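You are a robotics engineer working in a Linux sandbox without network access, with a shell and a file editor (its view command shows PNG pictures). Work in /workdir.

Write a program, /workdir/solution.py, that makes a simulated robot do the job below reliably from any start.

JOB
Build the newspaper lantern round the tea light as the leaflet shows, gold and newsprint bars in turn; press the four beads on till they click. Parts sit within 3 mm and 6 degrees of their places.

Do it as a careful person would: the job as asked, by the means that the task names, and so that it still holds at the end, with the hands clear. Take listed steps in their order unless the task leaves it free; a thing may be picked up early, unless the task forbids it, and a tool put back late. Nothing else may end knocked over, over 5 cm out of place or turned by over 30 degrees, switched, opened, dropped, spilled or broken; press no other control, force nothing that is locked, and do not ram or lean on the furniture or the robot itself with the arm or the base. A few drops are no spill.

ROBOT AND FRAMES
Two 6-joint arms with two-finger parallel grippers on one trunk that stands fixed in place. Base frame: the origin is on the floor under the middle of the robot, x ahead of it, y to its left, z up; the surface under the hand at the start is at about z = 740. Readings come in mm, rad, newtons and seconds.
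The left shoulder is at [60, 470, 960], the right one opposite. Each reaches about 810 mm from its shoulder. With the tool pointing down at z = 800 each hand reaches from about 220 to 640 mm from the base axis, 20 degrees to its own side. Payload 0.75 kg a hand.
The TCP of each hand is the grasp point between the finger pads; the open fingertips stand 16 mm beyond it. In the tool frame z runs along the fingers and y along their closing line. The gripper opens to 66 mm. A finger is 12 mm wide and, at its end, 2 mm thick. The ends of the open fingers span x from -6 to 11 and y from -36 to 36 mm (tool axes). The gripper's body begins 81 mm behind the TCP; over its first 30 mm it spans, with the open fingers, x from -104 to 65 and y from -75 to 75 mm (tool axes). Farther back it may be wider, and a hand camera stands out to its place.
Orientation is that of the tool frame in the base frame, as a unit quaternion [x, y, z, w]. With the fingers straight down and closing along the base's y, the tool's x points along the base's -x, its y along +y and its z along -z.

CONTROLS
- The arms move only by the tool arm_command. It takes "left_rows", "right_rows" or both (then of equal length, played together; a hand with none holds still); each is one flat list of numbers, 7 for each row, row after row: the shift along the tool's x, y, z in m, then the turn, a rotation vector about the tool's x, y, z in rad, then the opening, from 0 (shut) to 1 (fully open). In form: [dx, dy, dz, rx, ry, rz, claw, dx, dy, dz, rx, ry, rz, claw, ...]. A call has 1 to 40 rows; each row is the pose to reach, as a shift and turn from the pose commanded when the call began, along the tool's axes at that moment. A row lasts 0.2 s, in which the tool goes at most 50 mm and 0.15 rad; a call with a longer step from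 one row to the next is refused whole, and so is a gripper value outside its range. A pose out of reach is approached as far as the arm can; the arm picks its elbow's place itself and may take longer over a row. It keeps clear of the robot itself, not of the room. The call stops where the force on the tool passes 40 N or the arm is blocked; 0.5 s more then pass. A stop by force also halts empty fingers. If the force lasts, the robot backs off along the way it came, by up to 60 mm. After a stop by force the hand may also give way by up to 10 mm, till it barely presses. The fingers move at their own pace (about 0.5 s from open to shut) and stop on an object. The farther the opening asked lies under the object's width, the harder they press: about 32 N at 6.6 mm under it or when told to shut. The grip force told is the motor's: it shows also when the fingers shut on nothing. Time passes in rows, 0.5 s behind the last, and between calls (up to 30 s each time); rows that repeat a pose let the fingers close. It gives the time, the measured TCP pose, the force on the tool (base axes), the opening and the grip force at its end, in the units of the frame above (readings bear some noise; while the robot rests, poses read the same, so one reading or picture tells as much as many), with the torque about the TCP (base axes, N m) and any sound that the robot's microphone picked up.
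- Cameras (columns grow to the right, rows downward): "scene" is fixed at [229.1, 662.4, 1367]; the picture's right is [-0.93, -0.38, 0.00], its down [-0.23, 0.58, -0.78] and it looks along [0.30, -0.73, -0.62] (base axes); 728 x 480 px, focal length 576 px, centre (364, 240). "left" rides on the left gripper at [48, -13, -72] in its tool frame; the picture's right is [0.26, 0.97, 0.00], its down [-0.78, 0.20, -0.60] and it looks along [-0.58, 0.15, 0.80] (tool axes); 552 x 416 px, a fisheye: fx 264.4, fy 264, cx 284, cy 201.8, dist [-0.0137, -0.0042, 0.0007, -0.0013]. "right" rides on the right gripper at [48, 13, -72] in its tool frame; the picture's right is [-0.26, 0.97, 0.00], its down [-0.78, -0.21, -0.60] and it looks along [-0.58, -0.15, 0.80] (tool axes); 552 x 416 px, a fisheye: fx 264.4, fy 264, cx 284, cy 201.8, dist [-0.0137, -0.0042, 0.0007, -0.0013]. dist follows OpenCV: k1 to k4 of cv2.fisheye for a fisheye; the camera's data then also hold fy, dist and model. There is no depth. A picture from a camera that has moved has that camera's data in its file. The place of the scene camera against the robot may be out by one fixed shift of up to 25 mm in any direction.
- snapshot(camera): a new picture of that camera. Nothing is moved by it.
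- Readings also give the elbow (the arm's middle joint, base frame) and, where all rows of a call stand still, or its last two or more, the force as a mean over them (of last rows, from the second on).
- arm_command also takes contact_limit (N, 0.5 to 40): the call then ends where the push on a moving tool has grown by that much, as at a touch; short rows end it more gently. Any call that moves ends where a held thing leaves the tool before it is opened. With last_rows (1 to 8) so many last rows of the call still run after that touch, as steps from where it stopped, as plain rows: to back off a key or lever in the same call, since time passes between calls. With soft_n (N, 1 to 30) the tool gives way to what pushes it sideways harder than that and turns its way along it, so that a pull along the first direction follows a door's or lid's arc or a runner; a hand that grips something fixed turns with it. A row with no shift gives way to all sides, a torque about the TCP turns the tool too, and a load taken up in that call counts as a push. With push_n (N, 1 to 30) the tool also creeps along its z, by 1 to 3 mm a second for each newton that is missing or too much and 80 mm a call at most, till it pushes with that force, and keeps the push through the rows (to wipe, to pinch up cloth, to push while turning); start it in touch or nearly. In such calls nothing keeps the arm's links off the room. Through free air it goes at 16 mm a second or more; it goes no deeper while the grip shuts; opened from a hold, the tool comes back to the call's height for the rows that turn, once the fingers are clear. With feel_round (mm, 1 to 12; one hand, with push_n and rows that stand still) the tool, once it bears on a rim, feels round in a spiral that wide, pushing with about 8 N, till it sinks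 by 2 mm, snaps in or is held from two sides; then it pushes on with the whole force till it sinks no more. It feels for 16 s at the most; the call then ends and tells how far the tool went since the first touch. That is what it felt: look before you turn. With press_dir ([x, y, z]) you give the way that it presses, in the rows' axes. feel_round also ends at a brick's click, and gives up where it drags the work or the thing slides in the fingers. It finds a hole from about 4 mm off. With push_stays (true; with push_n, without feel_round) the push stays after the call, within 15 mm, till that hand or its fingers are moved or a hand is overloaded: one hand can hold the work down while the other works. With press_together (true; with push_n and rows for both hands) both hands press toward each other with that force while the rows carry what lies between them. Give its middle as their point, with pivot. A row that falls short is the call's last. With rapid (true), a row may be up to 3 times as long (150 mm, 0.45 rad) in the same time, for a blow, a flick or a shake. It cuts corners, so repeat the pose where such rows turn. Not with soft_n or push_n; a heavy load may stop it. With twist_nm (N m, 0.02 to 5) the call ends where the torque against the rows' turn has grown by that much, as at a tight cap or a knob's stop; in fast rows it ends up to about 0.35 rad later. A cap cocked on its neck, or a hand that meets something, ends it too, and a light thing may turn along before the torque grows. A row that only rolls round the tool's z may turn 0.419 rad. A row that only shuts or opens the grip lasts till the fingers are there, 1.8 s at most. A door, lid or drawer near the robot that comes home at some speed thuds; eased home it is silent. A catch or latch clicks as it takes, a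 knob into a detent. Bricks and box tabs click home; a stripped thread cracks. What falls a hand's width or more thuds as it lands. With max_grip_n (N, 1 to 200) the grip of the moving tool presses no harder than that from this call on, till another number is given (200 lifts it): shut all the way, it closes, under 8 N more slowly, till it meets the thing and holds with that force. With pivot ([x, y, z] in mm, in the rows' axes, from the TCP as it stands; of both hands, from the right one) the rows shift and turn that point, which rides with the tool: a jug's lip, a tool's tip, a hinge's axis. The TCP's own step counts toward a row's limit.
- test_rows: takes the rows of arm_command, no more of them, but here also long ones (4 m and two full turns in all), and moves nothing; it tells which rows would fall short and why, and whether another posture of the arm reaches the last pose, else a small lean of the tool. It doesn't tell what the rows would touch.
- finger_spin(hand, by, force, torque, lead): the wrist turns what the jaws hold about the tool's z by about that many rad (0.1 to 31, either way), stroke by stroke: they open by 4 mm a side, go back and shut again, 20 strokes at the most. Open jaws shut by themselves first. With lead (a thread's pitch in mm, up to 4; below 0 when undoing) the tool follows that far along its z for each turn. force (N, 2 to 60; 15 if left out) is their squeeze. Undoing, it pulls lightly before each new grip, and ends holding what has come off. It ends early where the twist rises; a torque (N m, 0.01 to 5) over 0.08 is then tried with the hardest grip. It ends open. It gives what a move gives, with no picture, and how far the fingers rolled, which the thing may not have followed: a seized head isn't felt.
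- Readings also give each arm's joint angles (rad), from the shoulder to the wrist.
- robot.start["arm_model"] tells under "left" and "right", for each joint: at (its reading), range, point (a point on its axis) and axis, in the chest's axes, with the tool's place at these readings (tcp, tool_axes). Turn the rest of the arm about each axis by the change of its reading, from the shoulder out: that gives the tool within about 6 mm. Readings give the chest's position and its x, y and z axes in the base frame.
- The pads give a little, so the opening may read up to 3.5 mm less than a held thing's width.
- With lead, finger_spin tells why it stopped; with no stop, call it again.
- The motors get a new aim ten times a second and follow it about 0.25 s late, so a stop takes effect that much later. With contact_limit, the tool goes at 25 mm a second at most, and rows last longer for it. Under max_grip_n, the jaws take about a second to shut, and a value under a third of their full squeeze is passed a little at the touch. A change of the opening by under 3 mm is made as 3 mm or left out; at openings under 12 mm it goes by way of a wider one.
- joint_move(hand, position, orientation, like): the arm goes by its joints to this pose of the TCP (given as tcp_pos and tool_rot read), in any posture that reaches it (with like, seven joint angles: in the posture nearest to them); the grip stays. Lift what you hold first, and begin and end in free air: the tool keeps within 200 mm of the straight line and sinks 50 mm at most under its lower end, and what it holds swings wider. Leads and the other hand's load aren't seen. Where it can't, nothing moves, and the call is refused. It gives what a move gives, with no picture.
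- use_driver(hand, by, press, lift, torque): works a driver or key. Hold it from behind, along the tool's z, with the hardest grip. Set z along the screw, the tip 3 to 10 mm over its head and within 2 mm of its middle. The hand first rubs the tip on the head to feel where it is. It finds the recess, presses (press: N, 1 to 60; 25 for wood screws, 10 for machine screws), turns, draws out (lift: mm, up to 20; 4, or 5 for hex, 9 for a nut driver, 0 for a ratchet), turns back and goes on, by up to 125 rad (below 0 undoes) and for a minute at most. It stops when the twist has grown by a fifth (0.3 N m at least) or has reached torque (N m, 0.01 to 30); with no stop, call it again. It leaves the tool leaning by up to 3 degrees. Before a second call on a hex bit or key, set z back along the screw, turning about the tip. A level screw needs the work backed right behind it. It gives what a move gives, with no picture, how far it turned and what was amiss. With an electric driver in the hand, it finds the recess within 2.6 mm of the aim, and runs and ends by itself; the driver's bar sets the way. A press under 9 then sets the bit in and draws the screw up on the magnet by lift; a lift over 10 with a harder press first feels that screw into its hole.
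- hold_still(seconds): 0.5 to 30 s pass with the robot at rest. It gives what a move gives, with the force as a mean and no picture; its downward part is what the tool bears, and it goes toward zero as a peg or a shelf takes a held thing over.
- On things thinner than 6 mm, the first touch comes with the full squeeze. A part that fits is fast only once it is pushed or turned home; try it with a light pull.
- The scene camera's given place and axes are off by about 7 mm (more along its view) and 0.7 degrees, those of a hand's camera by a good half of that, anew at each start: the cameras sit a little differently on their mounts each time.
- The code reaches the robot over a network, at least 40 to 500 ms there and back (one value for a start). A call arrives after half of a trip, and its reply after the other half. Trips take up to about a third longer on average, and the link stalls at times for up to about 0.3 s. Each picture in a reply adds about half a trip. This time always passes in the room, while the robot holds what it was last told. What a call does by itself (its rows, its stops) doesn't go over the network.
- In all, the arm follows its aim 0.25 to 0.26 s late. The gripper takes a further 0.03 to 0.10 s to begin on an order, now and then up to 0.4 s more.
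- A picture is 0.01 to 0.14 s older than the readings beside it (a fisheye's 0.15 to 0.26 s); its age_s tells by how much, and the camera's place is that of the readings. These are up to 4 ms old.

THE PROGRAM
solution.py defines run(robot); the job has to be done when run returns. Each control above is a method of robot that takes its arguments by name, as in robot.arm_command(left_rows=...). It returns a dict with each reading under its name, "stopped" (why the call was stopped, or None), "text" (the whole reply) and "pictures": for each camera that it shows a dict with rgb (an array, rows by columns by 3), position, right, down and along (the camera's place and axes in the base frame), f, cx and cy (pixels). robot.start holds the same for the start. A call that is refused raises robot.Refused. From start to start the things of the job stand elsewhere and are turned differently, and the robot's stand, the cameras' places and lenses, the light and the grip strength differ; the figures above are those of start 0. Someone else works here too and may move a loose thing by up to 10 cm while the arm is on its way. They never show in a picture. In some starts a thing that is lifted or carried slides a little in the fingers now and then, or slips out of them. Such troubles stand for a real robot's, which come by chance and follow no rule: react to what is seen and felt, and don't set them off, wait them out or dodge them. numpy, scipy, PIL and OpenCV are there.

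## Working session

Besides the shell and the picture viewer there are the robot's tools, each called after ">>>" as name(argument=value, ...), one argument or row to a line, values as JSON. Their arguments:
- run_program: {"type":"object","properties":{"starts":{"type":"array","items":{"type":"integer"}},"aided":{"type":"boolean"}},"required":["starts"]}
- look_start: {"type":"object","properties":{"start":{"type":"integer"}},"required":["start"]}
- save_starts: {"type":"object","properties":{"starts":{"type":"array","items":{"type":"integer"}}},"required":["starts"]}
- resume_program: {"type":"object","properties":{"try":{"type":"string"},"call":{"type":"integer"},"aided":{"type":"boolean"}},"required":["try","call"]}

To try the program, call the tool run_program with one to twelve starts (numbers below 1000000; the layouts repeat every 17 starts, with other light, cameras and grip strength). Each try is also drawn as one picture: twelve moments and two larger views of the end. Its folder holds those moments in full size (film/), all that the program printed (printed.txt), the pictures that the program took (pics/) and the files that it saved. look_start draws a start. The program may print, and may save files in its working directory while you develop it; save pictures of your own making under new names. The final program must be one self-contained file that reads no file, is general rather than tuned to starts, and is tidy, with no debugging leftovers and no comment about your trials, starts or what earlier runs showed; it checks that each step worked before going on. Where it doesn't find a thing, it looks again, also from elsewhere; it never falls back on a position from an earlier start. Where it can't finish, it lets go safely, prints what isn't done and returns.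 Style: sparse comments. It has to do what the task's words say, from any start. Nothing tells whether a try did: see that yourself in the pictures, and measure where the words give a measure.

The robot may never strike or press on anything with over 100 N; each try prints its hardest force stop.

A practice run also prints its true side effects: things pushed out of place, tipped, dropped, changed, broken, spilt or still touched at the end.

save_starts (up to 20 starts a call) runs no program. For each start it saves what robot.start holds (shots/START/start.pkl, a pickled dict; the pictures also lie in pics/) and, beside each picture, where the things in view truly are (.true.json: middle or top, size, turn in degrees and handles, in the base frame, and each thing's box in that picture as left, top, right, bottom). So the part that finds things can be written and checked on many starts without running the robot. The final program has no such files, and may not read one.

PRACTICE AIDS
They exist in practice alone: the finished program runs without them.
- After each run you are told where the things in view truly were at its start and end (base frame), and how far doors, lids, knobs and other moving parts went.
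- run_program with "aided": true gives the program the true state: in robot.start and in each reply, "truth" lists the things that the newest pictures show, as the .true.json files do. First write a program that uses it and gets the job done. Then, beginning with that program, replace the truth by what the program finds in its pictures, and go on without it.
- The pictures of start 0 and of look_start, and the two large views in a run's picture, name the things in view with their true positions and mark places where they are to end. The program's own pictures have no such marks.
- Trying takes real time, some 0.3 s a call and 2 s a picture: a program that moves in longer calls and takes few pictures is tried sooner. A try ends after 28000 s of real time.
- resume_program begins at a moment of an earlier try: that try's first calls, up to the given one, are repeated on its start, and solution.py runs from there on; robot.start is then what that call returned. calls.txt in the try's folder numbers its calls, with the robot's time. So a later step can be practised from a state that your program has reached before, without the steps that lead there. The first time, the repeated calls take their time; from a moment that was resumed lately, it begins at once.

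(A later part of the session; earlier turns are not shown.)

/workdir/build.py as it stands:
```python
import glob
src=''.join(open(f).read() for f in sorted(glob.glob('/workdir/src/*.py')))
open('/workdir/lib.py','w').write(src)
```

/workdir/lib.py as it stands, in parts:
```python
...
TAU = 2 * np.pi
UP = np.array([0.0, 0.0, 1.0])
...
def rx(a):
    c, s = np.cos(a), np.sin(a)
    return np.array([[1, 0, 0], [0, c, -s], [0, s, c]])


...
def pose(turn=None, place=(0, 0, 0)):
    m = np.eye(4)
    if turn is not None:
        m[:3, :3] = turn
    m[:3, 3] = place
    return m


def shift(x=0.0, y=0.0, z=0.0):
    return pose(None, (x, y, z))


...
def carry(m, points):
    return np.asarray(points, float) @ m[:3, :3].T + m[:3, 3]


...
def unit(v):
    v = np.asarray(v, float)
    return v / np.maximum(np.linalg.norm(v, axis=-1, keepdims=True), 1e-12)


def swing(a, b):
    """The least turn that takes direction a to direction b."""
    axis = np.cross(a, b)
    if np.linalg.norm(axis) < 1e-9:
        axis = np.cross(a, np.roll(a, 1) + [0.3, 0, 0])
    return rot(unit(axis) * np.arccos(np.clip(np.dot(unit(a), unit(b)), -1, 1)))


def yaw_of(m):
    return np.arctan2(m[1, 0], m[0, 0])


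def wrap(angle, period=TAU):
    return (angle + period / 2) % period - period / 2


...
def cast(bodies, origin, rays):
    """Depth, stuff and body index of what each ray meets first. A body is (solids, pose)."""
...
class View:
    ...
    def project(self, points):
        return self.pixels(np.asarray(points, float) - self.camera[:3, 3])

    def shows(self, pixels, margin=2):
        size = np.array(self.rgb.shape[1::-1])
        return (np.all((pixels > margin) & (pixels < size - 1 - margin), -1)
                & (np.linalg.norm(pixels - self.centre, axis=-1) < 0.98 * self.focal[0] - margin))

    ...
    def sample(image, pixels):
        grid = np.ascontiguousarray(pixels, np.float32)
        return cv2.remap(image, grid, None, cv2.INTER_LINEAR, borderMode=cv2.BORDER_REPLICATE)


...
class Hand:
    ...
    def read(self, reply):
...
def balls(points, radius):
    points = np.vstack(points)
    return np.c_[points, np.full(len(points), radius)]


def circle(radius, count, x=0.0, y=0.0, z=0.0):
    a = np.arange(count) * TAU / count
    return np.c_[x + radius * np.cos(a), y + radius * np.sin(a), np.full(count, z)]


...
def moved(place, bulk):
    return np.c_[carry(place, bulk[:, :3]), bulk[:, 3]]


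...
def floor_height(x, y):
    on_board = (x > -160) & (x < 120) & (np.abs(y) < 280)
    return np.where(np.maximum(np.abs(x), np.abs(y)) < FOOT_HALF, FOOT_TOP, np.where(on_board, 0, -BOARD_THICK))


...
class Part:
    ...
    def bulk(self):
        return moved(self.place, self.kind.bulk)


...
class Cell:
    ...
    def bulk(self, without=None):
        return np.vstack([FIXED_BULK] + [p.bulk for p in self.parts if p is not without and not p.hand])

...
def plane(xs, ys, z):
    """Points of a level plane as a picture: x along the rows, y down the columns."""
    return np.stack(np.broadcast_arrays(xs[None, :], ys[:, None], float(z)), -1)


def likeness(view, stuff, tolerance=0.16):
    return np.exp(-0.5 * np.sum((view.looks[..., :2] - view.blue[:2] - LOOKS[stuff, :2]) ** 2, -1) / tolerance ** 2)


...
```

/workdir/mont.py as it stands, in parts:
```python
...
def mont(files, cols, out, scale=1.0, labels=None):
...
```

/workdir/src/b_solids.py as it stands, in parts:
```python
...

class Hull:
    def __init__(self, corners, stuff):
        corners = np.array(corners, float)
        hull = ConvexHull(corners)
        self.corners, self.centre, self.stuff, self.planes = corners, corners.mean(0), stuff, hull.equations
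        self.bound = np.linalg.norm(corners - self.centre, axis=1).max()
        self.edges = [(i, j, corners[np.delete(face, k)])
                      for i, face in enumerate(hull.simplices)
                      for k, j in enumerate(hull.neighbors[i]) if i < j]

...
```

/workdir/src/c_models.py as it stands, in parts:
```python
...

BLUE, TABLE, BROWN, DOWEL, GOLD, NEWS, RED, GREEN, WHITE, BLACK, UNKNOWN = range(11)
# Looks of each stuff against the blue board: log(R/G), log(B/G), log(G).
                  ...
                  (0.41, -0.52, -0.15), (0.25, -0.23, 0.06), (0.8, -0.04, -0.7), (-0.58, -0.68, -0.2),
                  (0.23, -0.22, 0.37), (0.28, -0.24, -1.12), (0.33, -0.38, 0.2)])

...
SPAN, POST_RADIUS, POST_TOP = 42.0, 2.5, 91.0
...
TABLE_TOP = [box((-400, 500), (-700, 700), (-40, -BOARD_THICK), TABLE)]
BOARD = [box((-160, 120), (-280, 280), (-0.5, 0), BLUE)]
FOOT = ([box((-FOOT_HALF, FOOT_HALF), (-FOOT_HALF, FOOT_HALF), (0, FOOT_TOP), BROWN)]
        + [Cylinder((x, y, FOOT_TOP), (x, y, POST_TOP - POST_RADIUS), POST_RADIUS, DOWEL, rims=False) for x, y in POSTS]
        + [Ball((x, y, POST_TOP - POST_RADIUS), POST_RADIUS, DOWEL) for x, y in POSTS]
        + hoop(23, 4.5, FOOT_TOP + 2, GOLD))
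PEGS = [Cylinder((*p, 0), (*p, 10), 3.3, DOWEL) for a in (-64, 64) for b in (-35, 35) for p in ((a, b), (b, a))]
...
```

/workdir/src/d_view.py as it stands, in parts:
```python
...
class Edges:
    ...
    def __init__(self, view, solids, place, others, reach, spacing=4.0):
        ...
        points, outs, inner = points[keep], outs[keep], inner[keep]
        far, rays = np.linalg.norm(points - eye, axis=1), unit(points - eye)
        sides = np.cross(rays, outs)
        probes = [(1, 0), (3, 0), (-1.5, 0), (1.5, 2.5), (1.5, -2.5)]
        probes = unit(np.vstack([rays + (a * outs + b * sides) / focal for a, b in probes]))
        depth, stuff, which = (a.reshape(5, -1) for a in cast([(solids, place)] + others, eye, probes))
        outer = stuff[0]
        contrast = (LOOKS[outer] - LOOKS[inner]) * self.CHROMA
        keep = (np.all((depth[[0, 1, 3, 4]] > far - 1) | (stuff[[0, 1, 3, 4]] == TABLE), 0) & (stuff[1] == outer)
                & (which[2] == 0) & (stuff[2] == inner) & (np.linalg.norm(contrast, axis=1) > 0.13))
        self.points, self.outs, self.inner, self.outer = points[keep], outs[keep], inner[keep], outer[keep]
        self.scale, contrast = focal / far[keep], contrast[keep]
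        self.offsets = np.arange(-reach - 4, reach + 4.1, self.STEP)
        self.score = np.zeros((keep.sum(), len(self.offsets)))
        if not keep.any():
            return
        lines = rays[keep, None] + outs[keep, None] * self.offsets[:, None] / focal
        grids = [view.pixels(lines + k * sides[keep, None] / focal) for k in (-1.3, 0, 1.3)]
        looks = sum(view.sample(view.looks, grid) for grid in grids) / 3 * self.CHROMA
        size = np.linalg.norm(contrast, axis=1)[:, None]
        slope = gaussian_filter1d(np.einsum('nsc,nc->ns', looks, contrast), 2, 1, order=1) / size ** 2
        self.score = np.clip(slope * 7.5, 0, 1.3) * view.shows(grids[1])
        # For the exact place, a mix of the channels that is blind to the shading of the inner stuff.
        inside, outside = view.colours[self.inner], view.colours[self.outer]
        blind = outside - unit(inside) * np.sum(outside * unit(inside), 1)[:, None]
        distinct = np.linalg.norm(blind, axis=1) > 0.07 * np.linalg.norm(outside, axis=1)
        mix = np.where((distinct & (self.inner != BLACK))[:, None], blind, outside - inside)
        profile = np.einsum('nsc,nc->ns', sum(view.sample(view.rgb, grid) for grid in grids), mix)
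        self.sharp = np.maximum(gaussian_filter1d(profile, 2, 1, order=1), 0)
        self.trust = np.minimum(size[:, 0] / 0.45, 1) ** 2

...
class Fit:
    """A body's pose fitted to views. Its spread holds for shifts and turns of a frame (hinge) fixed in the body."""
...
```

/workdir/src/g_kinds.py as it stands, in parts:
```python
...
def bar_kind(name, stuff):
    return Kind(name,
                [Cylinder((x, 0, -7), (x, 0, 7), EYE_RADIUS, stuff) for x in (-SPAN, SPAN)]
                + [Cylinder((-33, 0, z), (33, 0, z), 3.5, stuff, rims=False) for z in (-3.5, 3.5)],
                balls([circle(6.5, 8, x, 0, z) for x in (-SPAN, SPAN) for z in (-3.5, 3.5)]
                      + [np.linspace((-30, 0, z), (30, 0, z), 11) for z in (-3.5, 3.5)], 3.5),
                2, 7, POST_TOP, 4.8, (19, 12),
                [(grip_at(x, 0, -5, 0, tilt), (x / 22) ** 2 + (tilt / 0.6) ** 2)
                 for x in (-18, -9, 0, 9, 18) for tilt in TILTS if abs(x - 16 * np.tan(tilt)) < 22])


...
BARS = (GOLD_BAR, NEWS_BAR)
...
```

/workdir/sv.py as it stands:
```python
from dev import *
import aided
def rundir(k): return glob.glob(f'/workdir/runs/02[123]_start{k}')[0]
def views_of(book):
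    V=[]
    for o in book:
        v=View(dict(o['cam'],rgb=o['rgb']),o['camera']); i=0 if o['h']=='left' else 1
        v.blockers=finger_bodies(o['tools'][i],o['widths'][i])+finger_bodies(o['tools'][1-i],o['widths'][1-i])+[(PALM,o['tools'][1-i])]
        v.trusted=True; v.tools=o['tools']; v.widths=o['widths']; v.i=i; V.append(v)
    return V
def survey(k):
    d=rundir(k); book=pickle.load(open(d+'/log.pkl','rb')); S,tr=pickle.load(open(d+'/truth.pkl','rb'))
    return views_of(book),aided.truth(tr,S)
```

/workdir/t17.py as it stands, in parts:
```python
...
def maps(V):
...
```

```bash
cd /workdir
cat > t18.py <<'E'
from sv import *
import sys,time
XS,YS=np.arange(-220,221,2.0),np.arange(-400,401,2.0)
TOLERANCE={GOLD:.16,NEWS:.1,WHITE:.1,GREEN:.3,RED:.25}
def surface():
    P=plane(XS,YS,0)
    P[...,2]=cv2.GaussianBlur(np.maximum(floor_height(P[...,0],P[...,1]),-12).clip(None,0),(0,0),4)
    return P
SURFACE=surface()
def evidence(views,stuff,height,known):
    points=SURFACE+height*UP; total=0; weights=0.03
    for v in views:
        level=v.looks[...,2]
        hidden=np.uint8((level<v.blue[2]-0.55)&(likeness(v,BLACK,0.15)>0.3))
        hidden=cv2.dilate(cv2.morphologyEx(hidden,cv2.MORPH_OPEN,np.ones((11,11))),np.ones((13,13)))
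        for (x,y),r in zip(v.project(known[:,:3]),(known[:,3]+1.5)*v.focal[0]/np.linalg.norm(known[:,:3]-v.camera[:3,3],axis=1)):
            cv2.circle(hidden,(round(x),round(y)),round(r)+1,1,-1)
        px=v.project(points); d=v.camera[:3,3]-points
        w=v.shows(px,4)*(1-v.sample(np.float32(hidden),px))*(230*d[...,2]/np.sum(d*d,-1))**2
        e=v.sample(np.float32(likeness(v,stuff,TOLERANCE[stuff])),px)
        if stuff==GOLD:
            grain=cv2.GaussianBlur(np.abs(level-cv2.GaussianBlur(level,(0,0),3)),(0,0),2)
            e*=np.maximum(np.clip((v.sample(np.float32(grain),px)-0.02)/0.04,0,1),SURFACE[...,2]>-2)
        total=total+w*np.sqrt(e); weights=weights+w
    return np.float32((total/weights)**2)
def spots(kind,views,known):
    size=np.abs(kind.bulk[:,:2]).max()*1.42+16
    grid=plane(*[np.arange(-(size//2)*2,size,2.0)]*2,0); eye=5000*UP
    stuffs=sorted({s.stuff for s in kind.shape}); maps=np.dstack([evidence(views,s,kind.under if kind is not LIGHT else 12,known) for s in stuffs])
    best=np.full(maps.shape[:2],-1.0); yaws=np.zeros_like(best)
    for yaw in np.arange(0,TAU/len(kind.turns),0.08) if len(kind.turns)<5 else [0]:
        top=cast([(kind.shape,pose(rz(yaw)))],eye,unit(grid.reshape(-1,3)-eye))[1].reshape(grid.shape[:2])
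        away=cv2.distanceTransform(np.uint8(top==UNKNOWN),cv2.DIST_L2,3)*2
        band=(away>4)&(away<12)
        T=np.dstack([(top==s)/np.sum(top!=UNKNOWN)-band/band.sum()*np.mean(top[top!=UNKNOWN]==s) for s in stuffs])
        score=cv2.filter2D(maps[...,0],-1,np.float32(T[...,0]))
        for k in range(1,len(stuffs)): score+=cv2.filter2D(maps[...,k],-1,np.float32(T[...,k]))
        yaws[score>best]=yaw; best=np.maximum(best,score)
    out=[]
    for _ in range(8):
        i=np.unravel_index(np.argmax(best),best.shape)
        place=pose(rz(yaws[i]),SURFACE[i]+kind.under*UP); out.append((best[i],place))
        best[cKDTree(carry(place,kind.bulk[:,:3])[:,:2]).query(SURFACE[...,:2],distance_upper_bound=14)[0]<np.inf]=-1
    return out
if __name__=='__main__':
  for k in map(int,sys.argv[1:]):
    V,T=survey(k); t=time.time(); known=np.vstack([FIXED_BULK[:64+8],balls([(x,y,9) for x in range(-48,49,16) for y in range(-48,49,16)],14)])
    s=f'{k}'
    for kind,n in ((CROWN,1),(LIGHT,1),(NEWS_BAR,4),(GOLD_BAR,4),(BEAD,4)):
        S=spots(kind,V,known); s+=' | '+kind.name[:5]
        for j,(sc,p) in enumerate(S[:n+1]):
            d=min(np.linalg.norm(q[:2,3]-p[:2,3]) for kk,q,_ in T if kk is kind)
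            s+=f' {sc*100:.0f}' + ('' if (d<6)==(j<n) else f'!!{d:.0f}')
            if j<n: known=np.vstack([known,moved(p,kind.bulk)])
    print(s,f'{time.time()-t:.1f}')
E
python t18.py $(seq 0 16)
```

```text
0 | crown 63 63!!1 | tea l 74 45 | newsp 89 87 87 74 56 | gold  76 75 72 69 46 | bead 62 60 59 56 16 3.0
1 | crown 63 63!!1 | tea l 70 37 | newsp 85 80 79 74 57 | gold  77 74 73 70 47 | bead 68 67 64 58 13 3.1
2 | crown 66 66!!1 | tea l 80 37 | newsp 87 87 77 70 56 | gold  71 70 69 59 47 | bead 67 67 66 57 23 3.0
3 | crown 63 63!!1 | tea l 66 40 | newsp 88 87 79 77 57 | gold  73 73 66 65 50 | bead 69 69 66 64 8 3.0
4 | crown 68 68!!1 | tea l 75 39 | newsp 87 75 65 64 48 | gold  76 74 72 70 48 | bead 66 54 53 48!!6 30 3.0
5 | crown 66 66!!1 | tea l 79 39 | newsp 88 87 72 70 51 | gold  77 73 73 70 49 | bead 71 66 65 63 20 3.0
6 | crown 62 62!!1 | tea l 80 38 | newsp 87 82 77 70 53 | gold  73 71 71 43!!330 42 | bead 70 64 62 62 13 3.1
7 | crown 66 66!!1 | tea l 70 38 | newsp 87 86 61 61 59 | gold  77 75 68 66 41 | bead 68 65 65 59 11 3.1
8 | crown 66 66!!1 | tea l 67 42 | newsp 88 84 81 76 59 | gold  75 75 74 71 41 | bead 68 68 67 61 11 3.1
9 | crown 71 71!!1 | tea l 77 38 | newsp 87 81 71 70 49 | gold  77 76 76 75 47 | bead 69 68 66 58 5 3.0
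10 | crown 48 48!!1 | tea l 80 45 | newsp 86 81 78 75 57 | gold  74 70 69 68 41 | bead 66 66 63 63 24 3.0
11 | crown 55 55!!0 | tea l 81 41 | newsp 88 87 75 57!!135 57!!3 | gold  74 68 67 61 48 | bead 65 63 60 59 13 3.0
12 | crown 67 67!!1 | tea l 81 44 | newsp 87 85 68 65 55 | gold  76 70 66 60 53 | bead 66 64 64 58 15 3.0
13 | crown 55 55!!1 | tea l 69 39 | newsp 82 79 74 67 56 | gold  69 69 68 67 46 | bead 68 65 63 62 12 3.0
14 | crown 64 64!!1 | tea l 65 36 | newsp 87 69 69 66 59 | gold  78 76 69 66 37 | bead 70 68 66 65 9 3.0
15 | crown 62 62!!1 | tea l 67 38 | newsp 87 87 87 86 48 | gold  76 73 72 72 46 | bead 66 65 64 58 16 3.0
16 | crown 66 66!!1 | tea l 82 48 | newsp 88 86 70 56!!6 52 | gold  78 68 56 56 49 | bead 67 65 65 63 17 3.0
```

```bash
cd /workdir; sed -i 's|    return np.float32((total/weights)\*\*2)|    return cv2.morphologyEx(np.float32((total/weights)**2),cv2.MORPH_TOPHAT,np.ones((19,19)))|' t18.py
cat > t19.py <<'E'
from t18 import *
def best_views(V,p,n=4):
    sc=[]
    for v in V:
        d=v.camera[:3,3]-p[:,:3]; far=np.linalg.norm(d,axis=1)
        free=v.shows(v.project(p[:,:3]),6)&(cast(v.blockers,v.camera[:3,3],-unit(d))[0]>far)
        sc.append(free.mean()**2/far.mean())
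    return [V[i] for i in np.argsort(sc)[::-1][:n] if sc[i]>0]
def tiltof(P): return np.degrees(np.arccos(abs(P[2,2])))
for k in map(int,sys.argv[1:]):
    V,T=survey(k); t=time.time(); known=np.vstack([FIXED_BULK[:64+8],balls([(x,y,9) for x in range(-48,49,16) for y in range(-48,49,16)],14)])
    others=[(TABLE_TOP,pose()),(BOARD,pose()),(FOOT+PEGS,pose())]
    for kind,n in ((CROWN,1),(LIGHT,1),(NEWS_BAR,4),(GOLD_BAR,4),(BEAD,4)):
        S=spots(kind,V,known)
        for j,(sc,p) in enumerate(S[:n+(n>1)]):
            views=best_views(V,moved(p,kind.bulk)); res=[]
            b=moved(p,kind.bulk); inside=np.all(floor_height(b[:,0],b[:,1])>-1)
            for roll in (0,0.6,-0.6,1.57) if kind in BARS and not inside else (0,):
                g=p@shift(z=3*abs(np.sin(roll)))@pose(rx(roll))
                sp=np.array([3,3,4,.3,.12,.08]) if kind in BARS else np.array([3,3,4,.03,.03,.08 if kind is CROWN else .001])
                f=Fit([(v,kind.shape,v.blockers+others) for v in views],g,sp,(8,4,4)); res.append((roll,f))
            roll,f=max(res,key=lambda r:r[1].cover)
            kk,q,tilt=min((x for x in T if x[0] is kind),key=lambda x:np.linalg.norm(x[1][:2,3]-p[:2,3]))
            e=f.place[:3,3]-q[:3,3]
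            if j==n or not inside or np.abs(e).max()>1.5 or f.cover<.75:
              if kind is not BEAD or j==n or np.abs(e).max()>1.5 or f.cover<.7:
                print(k,kind.name[:5],'X' if j==n else ' ',f'{sc:.2f}',e.round(1),f'yaw {np.degrees(wrap(yaw_of(f.place)-yaw_of(q),TAU/len(kind.turns))):.0f} tilt {tiltof(f.place):.0f}/{tilt}',' '.join(f'{r.cover:.2f}@{tiltof(r.place):.0f}' for _,r in res),f.count)
            if j<n: known=np.vstack([known,moved(f.place,kind.bulk)])
    print('time',round(time.time()-t))
E
(python t19.py 6 16 2 > /tmp/o1 &  python t19.py 11 12 7 > /tmp/o2; wait); sleep 3; cat /tmp/o1 /tmp/o2
```

```text
6 newsp   0.77 [ 0.6 -1.7 -3. ] yaw -1 tilt 40/20 0.79@6 0.59@27 0.80@40 0.54@79 120
6 newsp   0.70 [-1.2 -0.5 -4.5] yaw 0 tilt 6/12 0.79@6 0.73@28 0.67@17 0.55@83 120
6 newsp X 0.50 [199.7  79.   -8.2] yaw 77 tilt 42/20 0.53@4 0.60@42 0.56@7 0.48@81 111
6 gold    0.71 [-0.2 -0.4  0.9] yaw -0 tilt 10/0 0.94@10 0.88@15 0.67@25 0.57@86 194
6 gold    0.42 [  37.9 -279.1   -5.5] yaw 5 tilt 44/90 0.28@3 0.39@44 0.30@34 0.27@85 66
6 gold  X 0.42 [-79.8   3.1  -8.5] yaw 2 tilt 88/0 0.26@5 0.20@33 0.20@33 0.29@88 22
6 bead   0.64 [-0.6 -0.3  1.9] yaw -2 tilt 0/0 1.00@0 56
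6 bead X 0.13 [107.1  35.5 -10.5] yaw -0 tilt 0/0 0.24@0 10
time 4
16 crown   0.66 [0.5 0.  0.4] yaw 0 tilt 1/0 0.95@1 485
16 newsp   0.70 [-0.2  0.2 -0.7] yaw -1 tilt 7/9 0.94@7 0.60@34 0.81@23 0.71@88 127
16 newsp   0.56 [-3.  -4.6 -9.9] yaw 3 tilt 3/17 0.57@3 0.50@41 0.48@31 0.47@87 74
16 newsp X 0.53 [272.   74.9 -11.1] yaw 82 tilt 36/0 0.50@0 0.53@36 0.35@30 0.34@88 71
16 gold    0.68 [-0.  -0.4  0.7] yaw -0 tilt 3/0 0.90@3 0.83@7 0.84@9 0.50@75 160
16 gold    0.56 [-0.5 -2.9 -3.2] yaw 0 tilt 25/11 0.63@8 0.68@25 0.50@23 0.31@87 126
16 gold    0.56 [ 0.8 -2.3 -4.4] yaw -3 tilt 2/16 0.74@2 0.56@20 0.69@31 0.50@89 76
16 gold  X 0.48 [ -92.7 -116.    -9.5] yaw 81 tilt 37/0 0.13@2 0.17@32 0.21@37 0.15@89 23
16 bead   0.63 [ 2.4  1.7 -5.7] yaw 4 tilt 0/0 0.76@0 16
16 bead X 0.17 [ 74.7 -57.2 -10.6] yaw 4 tilt 0/0 0.54@0 20
time 4
2 newsp   0.77 [-0.3  0.5  0.1] yaw -0 tilt 0/0 1.00@0 0.99@2 0.99@6 0.60@84 221
2 newsp   0.69 [-0.3 -1.9 -2.3] yaw -0 tilt 4/0 0.90@4 0.66@32 0.62@36 0.65@90 107
2 newsp X 0.52 [292.5  98.9 -10.9] yaw 86 tilt 36/0 0.43@1 0.50@36 0.35@32 0.36@87 75
2 gold    0.69 [-0.3  0.1 -1.8] yaw 0 tilt 2/0 0.95@2 198
2 gold    0.59 [ 0.8  1.6 -5.7] yaw -0 tilt 31/13 0.61@3 0.58@26 0.66@31 0.47@85 123
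2 gold  X 0.46 [ 167.2 -238.8  -10.8] yaw -58 tilt 36/13 0.41@2 0.48@36 0.36@37 0.37@85 70
2 bead   0.57 [ 0.6 -0.5  2.3] yaw 4 tilt 0/155 1.00@0 51
2 bead X 0.23 [132.3  78.1 -10.4] yaw -3 tilt 0/0 0.50@0 21
time 5
11 crown   0.55 [0.2 0.2 0.7] yaw 0 tilt 1/0 0.94@1 501
11 newsp   0.74 [ 0.4  0.2 -0.1] yaw -0 tilt 3/0 0.99@3 0.80@15 0.95@10 0.66@74 120
11 newsp   0.64 [  79.5 -107.1  -11.8] yaw 24 tilt 1/0 0.54@1 0.46@36 0.39@32 0.34@88 85
11 newsp X 0.57 [-0.9 -0.9 -0.4] yaw -0 tilt 6/2 0.91@6 0.80@16 0.88@3 0.58@80 157
11 gold    0.67 [-0.1 -0.4  0.3] yaw 0 tilt 11/0 0.86@7 0.82@7 0.86@11 0.52@73 205
11 gold    0.61 [ 3.5 -3.1 -9. ] yaw -2 tilt 32/10 0.50@3 0.56@32 0.51@38 0.48@90 90
11 gold  X 0.48 [ -95.3 -142.   -12.4] yaw 65 tilt 1/0 0.32@1 0.02@34 0.09@35 0.11@87 37
11 bead   0.65 [-0.4 -0.2  1.9] yaw 5 tilt 0/0 1.00@0 48
11 bead   0.59 [0.  0.7 3.2] yaw -3 tilt 0/131 1.00@0 51
11 bead X 0.12 [39.9 89.  -0.1] yaw -3 tilt 0/131 0.11@0 4
time 5
12 newsp   0.68 [ 1.  -1.4 -1.1] yaw -0 tilt 12/12 0.89@12 0.68@22 0.70@44 0.56@89 151
12 newsp   0.65 [ 0.9  0.  -1.5] yaw 0 tilt 34/90 0.54@8 0.73@34 0.48@37 0.71@88 108
12 newsp X 0.49 [105.1 -80.8 -10.8] yaw 7 tilt 34/0 0.44@1 0.50@34 0.36@32 0.42@83 65
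12 gold    0.66 [ 0.1  1.4 -1.6] yaw -1 tilt 8/3 0.89@8 0.70@14 0.82@20 0.67@84 109
12 gold    0.60 [-0.6 -1.1  0.5] yaw 1 tilt 13/1 0.89@9 0.90@13 0.71@30 0.55@84 125
12 gold  X 0.53 [228.4 -66.1  -5.5] yaw -52 tilt 89/3 0.16@2 0.00@34 0.53@37 0.59@89 20
12 bead X 0.15 [128.8 202.6 -12.8] yaw -1 tilt 0/0 0.14@0 5
time 5
7 crown   0.66 [-0.2  0.1  1.1] yaw 0 tilt 0/0 0.94@0 537
7 newsp   0.64 [269.  -19.2 -10.8] yaw 87 tilt 41/0 0.55@1 0.56@41 0.36@31 0.49@87 106
7 newsp   0.61 [-0.1 -1.2 -3.9] yaw 0 tilt 9/9 0.70@9 0.47@26 0.62@26 0.45@85 126
7 newsp X 0.60 [-0.6  1.8 -6. ] yaw 1 tilt 5/11 0.62@5 0.55@38 0.45@32 0.51@83 97
7 gold    0.68 [-0.3 -0.3  1.9] yaw 0 tilt 4/0 0.90@4 230
7 gold    0.66 [-0.3 -0.4  1.8] yaw -0 tilt 4/0 0.93@4 247
7 gold  X 0.41 [ 235.4 -151.6  -14.3] yaw -20 tilt 41/0 0.28@2 0.37@41 0.33@32 0.27@86 61
7 bead X 0.16 [ 65.4 110.7   0.6] yaw -6 tilt 0/79 0.46@0 22
time 4
```

```bash
cd /workdir; cat > t20.py <<'E'
from t18 import *
def best_views(V,p,n=4):
    sc=[]
    for v in V:
        d=v.camera[:3,3]-p[:,:3]; far=np.linalg.norm(d,axis=1)
        free=v.shows(v.project(p[:,:3]),6)&(cast(v.blockers,v.camera[:3,3],-unit(d))[0]>far)
        sc.append(free.mean()**2/far.mean())
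    return [V[i] for i in np.argsort(sc)[::-1][:n] if sc[i]>0]
ims=[]
for k,x,y in ((6,141,159),(16,49,289),(16,-101,287),(11,121,-295),(7,-125,-295),(7,-142,288)):
    V,T=survey(k); kind,q,tilt=min(T,key=lambda t:np.linalg.norm(t[1][:2,3]-(x,y)))
    print(k,kind.name,q[:3,3],tilt)
    vs=best_views(V,moved(q,kind.bulk))
    for v in (vs+vs)[:4]:
        c=v.project(q[:3,3]); s=3.2
        M=np.array([[s,0,225-s*c[0]],[0,s,150-s*c[1]]])
        im=cv2.warpAffine(v.rgb[...,::-1].astype('u1'),M,(450,300),flags=cv2.INTER_CUBIC); cv2.circle(im,(225,150),2,(0,0,255),-1); ims.append(im)
mont(ims,4,'v/a.png')
E
python t20.py
```

```text
6 gold bar [141. 159.  -2.] 90
16 gold bar [ 49. 289.   2.] 16
16 newsprint bar [-101.  287.    2.] 9
11 gold bar [ 121. -295.    4.] 10
7 newsprint bar [-125. -295.    2.] 9
7 newsprint bar [-142.  288.    4.] 11
```

View /workdir/v/a.png

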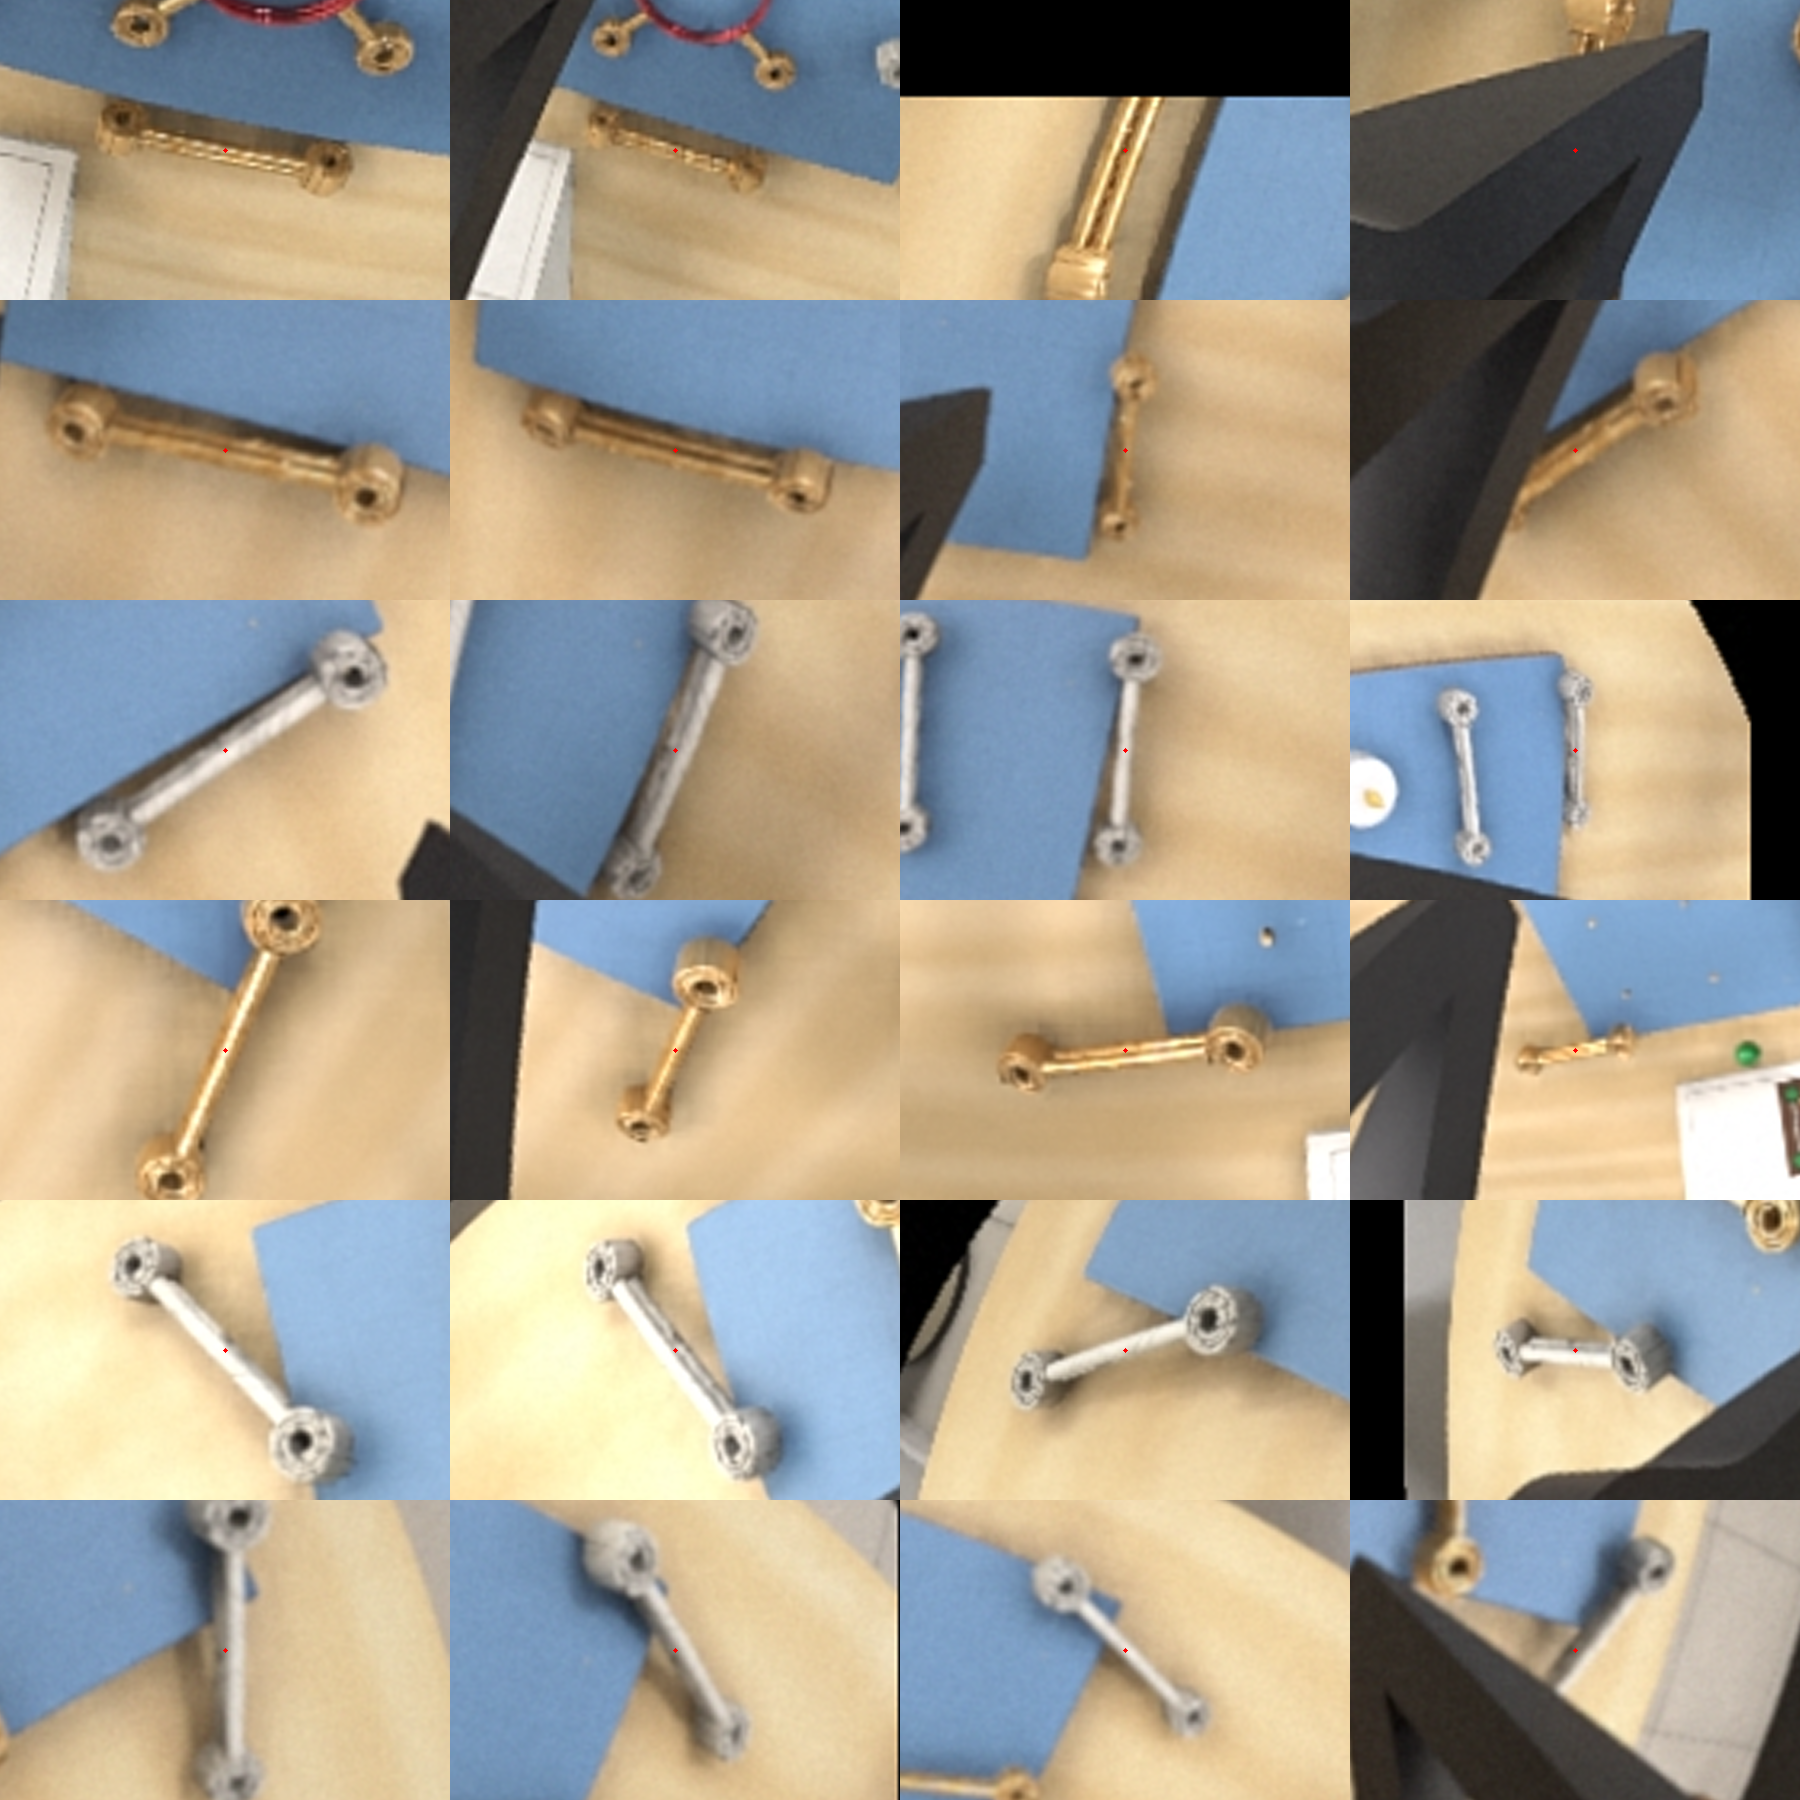

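```bash
cd /workdir; cat > t21.py <<'E'
from t18 import *
ims=[]
def best_views(V,p,n=4):
    sc=[]
    for v in V:
        d=v.camera[:3,3]-p[:,:3]; far=np.linalg.norm(d,axis=1)
        free=v.shows(v.project(p[:,:3]),6)&(cast(v.blockers,v.camera[:3,3],-unit(d))[0]>far)
        sc.append(free.mean()**2/far.mean())
    return [V[i] for i in np.argsort(sc)[::-1][:n] if sc[i]>0]
# mean radial look of eye tops, and look of gold/news/table/shadow
for kind in BARS:
    prof=[];
    for k in (0,3,5,7,10,15):
        V,T=survey(k)
        for kk,q,tilt in T:
            if kk is kind and tilt==0 and abs(q[2,3]-7)<.1:
                vs=best_views(V,moved(q,kind.bulk),3)
                f=Fit([(v,kind.shape,v.blockers+[(BOARD,pose()),(TABLE_TOP,pose())]) for v in vs],q,[1,1,.1,.001,.001,.02],(4,4))
                for v in vs[:2]:
                    for x in (-42,42):
                        P=np.array([circle(r,24,x,0,7) for r in np.arange(0,10,.5)])
                        px=v.project(carry(f.place,P))
                        if v.shows(px).all(): prof.append((v.sample(v.looks,px)-v.blue).mean(1))
    prof=np.array(prof); print(kind.name,len(prof)); print(np.median(prof,0).T); print(prof[:,:,2].std(0))
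E
python t21.py
```

```text
gold bar 86
[[ 0.55  0.55  0.54  0.53  0.5   0.47  0.45  0.43  0.41  0.4   0.4   0.4   0.41  0.41  0.4   0.4   0.39  0.38  0.35  0.33]
 [-0.72 -0.72 -0.71 -0.7  -0.68 -0.64 -0.59 -0.55 -0.53 -0.52 -0.52 -0.52 -0.53 -0.53 -0.53 -0.51 -0.49 -0.46 -0.42 -0.37]
 [-1.12 -1.11 -1.06 -0.95 -0.77 -0.57 -0.37 -0.21 -0.07  0.01  0.06  0.08  0.09  0.09  0.08  0.09  0.08  0.07  0.05  0.01]]
[0.57 0.54 0.47 0.38 0.29 0.19 0.11 0.06 0.06 0.06 0.06 0.06 0.06 0.06 0.06 0.06 0.06 0.06 0.06 0.06]
newsprint bar 71
[[ 0.28  0.28  0.28  0.28  0.28  0.27  0.27  0.27  0.26  0.26  0.26  0.26  0.26  0.26  0.26  0.26  0.25  0.25  0.23  0.22]
 [-0.29 -0.29 -0.29 -0.29 -0.28 -0.27 -0.26 -0.26 -0.25 -0.25 -0.25 -0.25 -0.25 -0.25 -0.25 -0.25 -0.24 -0.23 -0.21 -0.19]
 [-1.1  -1.07 -1.02 -0.89 -0.73 -0.54 -0.34 -0.17 -0.01  0.06  0.11  0.13  0.13  0.15  0.15  0.16  0.15  0.14  0.11  0.07]]
[0.43 0.42 0.39 0.34 0.27 0.19 0.12 0.09 0.09 0.09 0.08 0.07 0.07 0.06 0.06 0.07 0.07 0.07 0.08 0.07]
```

```bash
cd /workdir; python - <<'E'
import re
p='src/b_solids.py'; s=open(p).read()
s=s.replace('''class Hull:
''','''class Spot:
    """The dark mouth of a hole."""

    def __init__(self, centre, normal, radius):
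        self.centre, self.axes, self.bound, self.stuff = np.array(centre, float), swing(UP, normal), radius, HOLE

    def hit(self, origin, rays):
        o, normal = origin - self.centre, self.axes[:, 2]
        depth = -(o @ normal) / np.minimum(rays @ normal, -1e-9)
        return np.where((depth > 0) & (np.linalg.norm(o + depth[:, None] * rays, axis=1) < self.bound), depth - 0.1, np.inf)

    def outline(self, eye, step):
        e1, e2, normal = self.axes.T
        a = np.arange(10 if unit(eye - self.centre) @ normal > 0.4 else 0)[:, None] * TAU / 10
        return self.centre + self.bound * (np.cos(a) * e1 + np.sin(a) * e2), np.cos(a) * e2 - np.sin(a) * e1


class Hull:
''')
open(p,'w').write(s)
p='src/c_models.py'; s=open(p).read()
s=s.replace('WHITE, BLACK, UNKNOWN = range(11)','WHITE, BLACK, HOLE, UNKNOWN = range(12)')
s=s.replace('(0.28, -0.24, -1.12), (0.33','(0.28, -0.24, -1.12), (0.38, -0.45, -1.3), (0.33')
open(p,'w').write(s)
p='src/d_view.py'; s=open(p).read()
s=s.replace('''        keep = (np.all((depth[[0, 1, 3, 4]] > far - 1) | (stuff[[0, 1, 3, 4]] == TABLE), 0) & (stuff[1] == outer)
                & (which[2] == 0) & (stuff[2] == inner) & (np.linalg.norm(contrast, axis=1) > 0.13))''','''        beyond = np.where(inner == HOLE, which == 0, (depth > far - 1) | (stuff == TABLE))
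        keep = (np.all(beyond[[0, 1, 3, 4]], 0) & (stuff[1] == outer)
                & (which[2] == 0) & (stuff[2] == inner) & (np.linalg.norm(contrast, axis=1) > 0.13))''')
s=s.replace("(distinct & (self.inner != BLACK))","(distinct & (self.inner < BLACK))")
open(p,'w').write(s)
p='src/g_kinds.py'; s=open(p).read()
s=s.replace('''for z in (-3.5, 3.5)],
                balls([circle(6.5''','''for z in (-3.5, 3.5)]
                + [Spot((x, 0, 7 * side), side * UP, 2.9) for x in (-SPAN, SPAN) for side in (-1, 1)],
                balls([circle(6.5''')
open(p,'w').write(s)
E
python build.py; sed -i 's/stuffs=sorted({s.stuff for s in kind.shape})/stuffs=sorted({s.stuff for s in kind.shape}-{HOLE})/; s/cast(\[(kind.shape,pose(rz(yaw)))\]/cast([([x for x in kind.shape if x.stuff!=HOLE],pose(rz(yaw)))]/' t18.py
cat > t22.py <<'E'
from t18 import *
def best_views(V,p,n=5):
    sc=[]
    for v in V:
        d=v.camera[:3,3]-p[:,:3]; far=np.linalg.norm(d,axis=1)
        free=v.shows(v.project(p[:,:3]),6)&(cast(v.blockers,v.camera[:3,3],-unit(d))[0]>far)
        sc.append(free.mean()**2/far.mean())
    return [V[i] for i in np.argsort(sc)[::-1][:n] if sc[i]>0]
def tiltof(P): return np.degrees(np.arccos(abs(P[2,2])))
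def dots(v):
    if not hasattr(v,'dots'):
        L=v.looks[...,2]
        close=cv2.morphologyEx(L,cv2.MORPH_CLOSE,cv2.getStructuringElement(cv2.MORPH_ELLIPSE,(11,11)))
        d=close-L
        v.dots=np.clip(cv2.GaussianBlur(d,(0,0),1.5)-cv2.GaussianBlur(d,(0,0),5),0,0.6)
    return v.dots
def mouth(V,c,normal):
    g=np.stack(np.meshgrid(np.arange(-14,15),np.arange(-14,15),np.arange(-10,11),indexing='ij'),-1).reshape(-1,21,3)+c
    tot=0;W=0.1
    for v in V:
        d=v.camera[:3,3]-c; far=np.linalg.norm(d)
        if v.shows(v.project(c),6) and cast(v.blockers,v.camera[:3,3],-unit(d)[None])[0][0]>far:
            w=np.clip(unit(d)@normal-.3,0,.4)/.4*(230/far)**2; tot=tot+w*v.sample(dots(v),v.project(g)); W+=w
    if np.ndim(tot)==0: return c,0
    i=np.unravel_index(np.argmax(tot),tot.shape); return g[i],tot[i]/W
others=[(TABLE_TOP,pose()),(BOARD,pose()),(FOOT+PEGS,pose())]
for k in map(int,sys.argv[1:]):
    V,T=survey(k); rng=np.random.default_rng(k)
    for kind,q,tilt in T:
        b=moved(q,kind.bulk)
        if kind in BARS and (tilt>0 or q[2,3]<6):
            p=q.copy(); p[:2,3]+=rng.normal(0,2,2); p[2,3]=SURFACE[np.argmin(abs(YS-p[1,3])),np.argmin(abs(XS-p[0,3])),2]+7
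            (a,sa),(c,sc)=[mouth(V,carry(p,(x,0,7)),UP) for x in (-42,42)]
            ex=unit(c-a); ey=unit(np.cross(UP,ex)); top=pose(np.c_[ex,ey,np.cross(ex,ey)],(a+c)/2)
            views=best_views(V,b); res=[]
            for roll in (0,.35,-.35):
                f=Fit([(v,kind.shape,v.blockers+others) for v in views],top@pose(rx(roll))@shift(z=-7),[1.5,1.5,2,.2,.03,.02],(4,4),hinge=shift(z=7)); res.append(f)
            g=p.copy(); g[2,3]=-2
            res.append(Fit([(v,kind.shape,v.blockers+others) for v in views],g@pose(rx(np.pi/2)),[3,.2,3,.003,.08,.003],(8,4,4)))
            f=max(res,key=lambda f:f.cover)
            print(k,kind.name[:4],f'holes {sa:.2f} {sc:.2f} len {np.linalg.norm(c-a):.0f}',((top@shift(z=-7))[:3,3]-q[:3,3]).round(1),f'pitch {tiltof(top):.0f} |',(f.place[:3,3]-q[:3,3]).round(1),f'tilt {tiltof(f.place):.0f}/{tilt}',' '.join(f'{r.cover:.2f}@{tiltof(r.place):.0f}' for r in res))
E
(python t22.py 0 2 3 4 5 6 7 8 > /tmp/o1 &  python t22.py 9 10 11 12 13 14 16 > /tmp/o2; wait); sleep 3; cat /tmp/o1 /tmp/o2
```

```text
0 news holes 0.15 0.24 len 83 [-0.1  1.7 -1.8] pitch 7 | [-0.   0.9 -0.5] tilt 9/16 0.56@9 0.56@17 0.44@13 0.39@90
2 gold holes 0.39 0.35 len 83 [-0.2  1.6 -0.9] pitch 5 | [-0.7  0.5  0.2] tilt 12/13 0.63@9 0.72@12 0.51@10 0.28@90
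3 gold holes 0.29 0.20 len 81 [-0.  -1.7 -2.5] pitch 5 | [-0.4 -1.6 -2.9] tilt 6/14 0.46@6 0.45@7 0.46@8 0.27@90
3 gold holes 0.43 0.16 len 84 [-1.2 -0.6  2. ] pitch nan | [-0.5 -0.4  2.3] tilt 1/1 0.76@1 0.73@5 0.76@4 0.36@90
3 news holes 0.43 0.41 len 83 [ 0.1 -1.   0.5] pitch 1 | [-0.1 -0.6  1.3] tilt 4/1 0.75@1 0.75@3 0.75@4 0.47@90
4 news holes 0.23 0.34 len 73 [-7.5 -3.  -4.5] pitch 14 | [-1.4  2.1 -7. ] tilt 90/31 0.09@15 0.11@24 0.12@26 0.38@90
4 news holes 0.42 0.48 len 85 [-0.7 -0.9  0.3] pitch 2 | [ 0.2 -0.7  0.3] tilt 2/2 0.83@2 0.74@8 0.80@7 0.42@90
5 news holes 0.26 0.34 len 81 [-1.8  0.6 -2.2] pitch 6 | [-0.2  0.6 -0.2] tilt 8/11 0.71@8 0.64@16 0.67@11 0.35@90
6 gold holes 0.19 0.20 len 75 [-3.4 -5.3 -2.5] pitch 5 | [ 2.8  0.9 -0. ] tilt 90/90 0.14@5 0.13@18 0.17@22 0.43@90
6 news holes 0.32 0.33 len 81 [-1.5  1.  -2.2] pitch 6 | [-0.9 -0.  -1.5] tilt 8/12 0.59@8 0.57@8 0.56@13 0.48@90
6 news holes 0.41 0.40 len 84 [-0.3 -2.6 -0.3] pitch 6 | [-0.7 -0.7 -0. ] tilt 16/20 0.75@14 0.63@7 0.76@16 0.29@90
7 news holes 0.30 0.21 len 83 [-2.3  2.7 -2.9] pitch 8 | [-1.4  2.  -2.1] tilt 10/11 0.56@10 0.43@11 0.45@17 0.40@90
7 news holes 0.44 0.37 len 83 [-1.4 -1.9 -1.3] pitch 6 | [-0.8 -1.   0.3] tilt 8/9 0.91@8 0.90@8 0.91@9 0.42@90
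8 news holes 0.27 0.37 len 76 [2.2 4.8 3.5] pitch 2 | [-2.3  1.3  3. ] tilt 90/0 0.28@4 0.25@21 0.25@15 0.55@90
9 news holes 0.28 0.29 len 86 [ -1.3   1.  -11.9] pitch 7 | [ -1.4   1.3 -11.6] tilt 7/16 0.41@7 0.34@16 0.27@20 0.25@90
9 news holes 0.19 0.20 len 85 [-1.7  6.8 -6.4] pitch 1 | [-1.5 -1.   0. ] tilt 90/90 0.16@1 0.11@19 0.17@28 0.60@90
10 news holes 0.16 0.40 len 73 [ 5.3 -4.  -3.6] pitch 13 | [-0.3  0.8 -6. ] tilt 90/27 0.16@13 0.14@20 0.16@24 0.43@90
11 gold holes 0.41 0.26 len 79 [-1.   0.1 -0.8] pitch 3 | [-0.1  0.3 -1.6] tilt 15/10 0.44@5 0.43@18 0.45@15 0.37@90
11 news holes 0.48 0.53 len 84 [-0.5  0.1  0.8] pitch 1 | [-0.6  0.   0.3] tilt 2/2 0.93@2 0.93@3 0.91@2 0.20@90
12 gold holes 0.48 0.54 len 83 [-1.  -0.4  0.7] pitch 0 | [-0.4 -0.1  0.9] tilt 4/1 0.93@4 0.92@6 0.92@1 0.28@90
12 gold holes 0.50 0.42 len 84 [-1.3  0.3  0.3] pitch 2 | [-0.3  1.1  0.1] tilt 5/3 0.95@7 0.97@5 0.93@9 0.43@90
12 news holes 0.23 0.32 len 69 [  5.1 -10.4  -5.4] pitch 3 | [ 0.8 -0.9  0. ] tilt 90/90 0.10@3 0.12@20 0.10@19 0.61@90
12 news holes 0.36 0.36 len 82 [ 0.1 -2.6 -2.3] pitch 6 | [ 0.5 -1.9 -0.7] tilt 9/12 0.73@9 0.63@11 0.73@14 0.39@90
13 news holes 0.27 0.21 len 84 [-0.5  2.   0.9] pitch 6 | [0.3 0.7 0.9] tilt 15/18 0.56@7 0.39@8 0.59@15 0.23@90
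13 news holes 0.16 0.19 len 84 [-2.8  7.6 -6.5] pitch 2 | [ 0.4 -0.3 -0. ] tilt 90/90 0.18@2 0.18@31 0.15@20 0.70@90
14 news holes 0.22 0.19 len 80 [-2.1  1.3 -1.4] pitch 6 | [-0.6  1.2  1.7] tilt 8/10 0.58@8 0.54@8 0.54@11 0.43@90
16 gold holes 0.37 0.28 len 84 [0.2 1.7 0.5] pitch 5 | [0.5 0.3 0.6] tilt 13/16 0.59@8 0.49@18 0.60@13 0.34@90
16 gold holes 0.44 0.41 len 82 [-2.  -0.6 -1.8] pitch 7 | [-0.7 -0.2  0.5] tilt 10/11 0.78@10 0.72@10 0.67@15 0.31@90
16 news holes 0.43 0.30 len 90 [ 3.5 -4.3 -2.1] pitch 10 | [ 1.   0.1 -4. ] tilt 90/9 0.41@10 0.21@20 0.28@15 0.41@90
16 news holes 0.34 0.31 len 83 [-3.6 -2.2 -2.2] pitch 8 | [-1.8 -0.7 -2.2] tilt 17/17 0.56@10 0.49@8 0.60@17 0.25@90/workdir/t22.py:9: RuntimeWarning: invalid value encountered in arccos
  def tiltof(P): return np.degrees(np.arccos(abs(P[2,2])))
```

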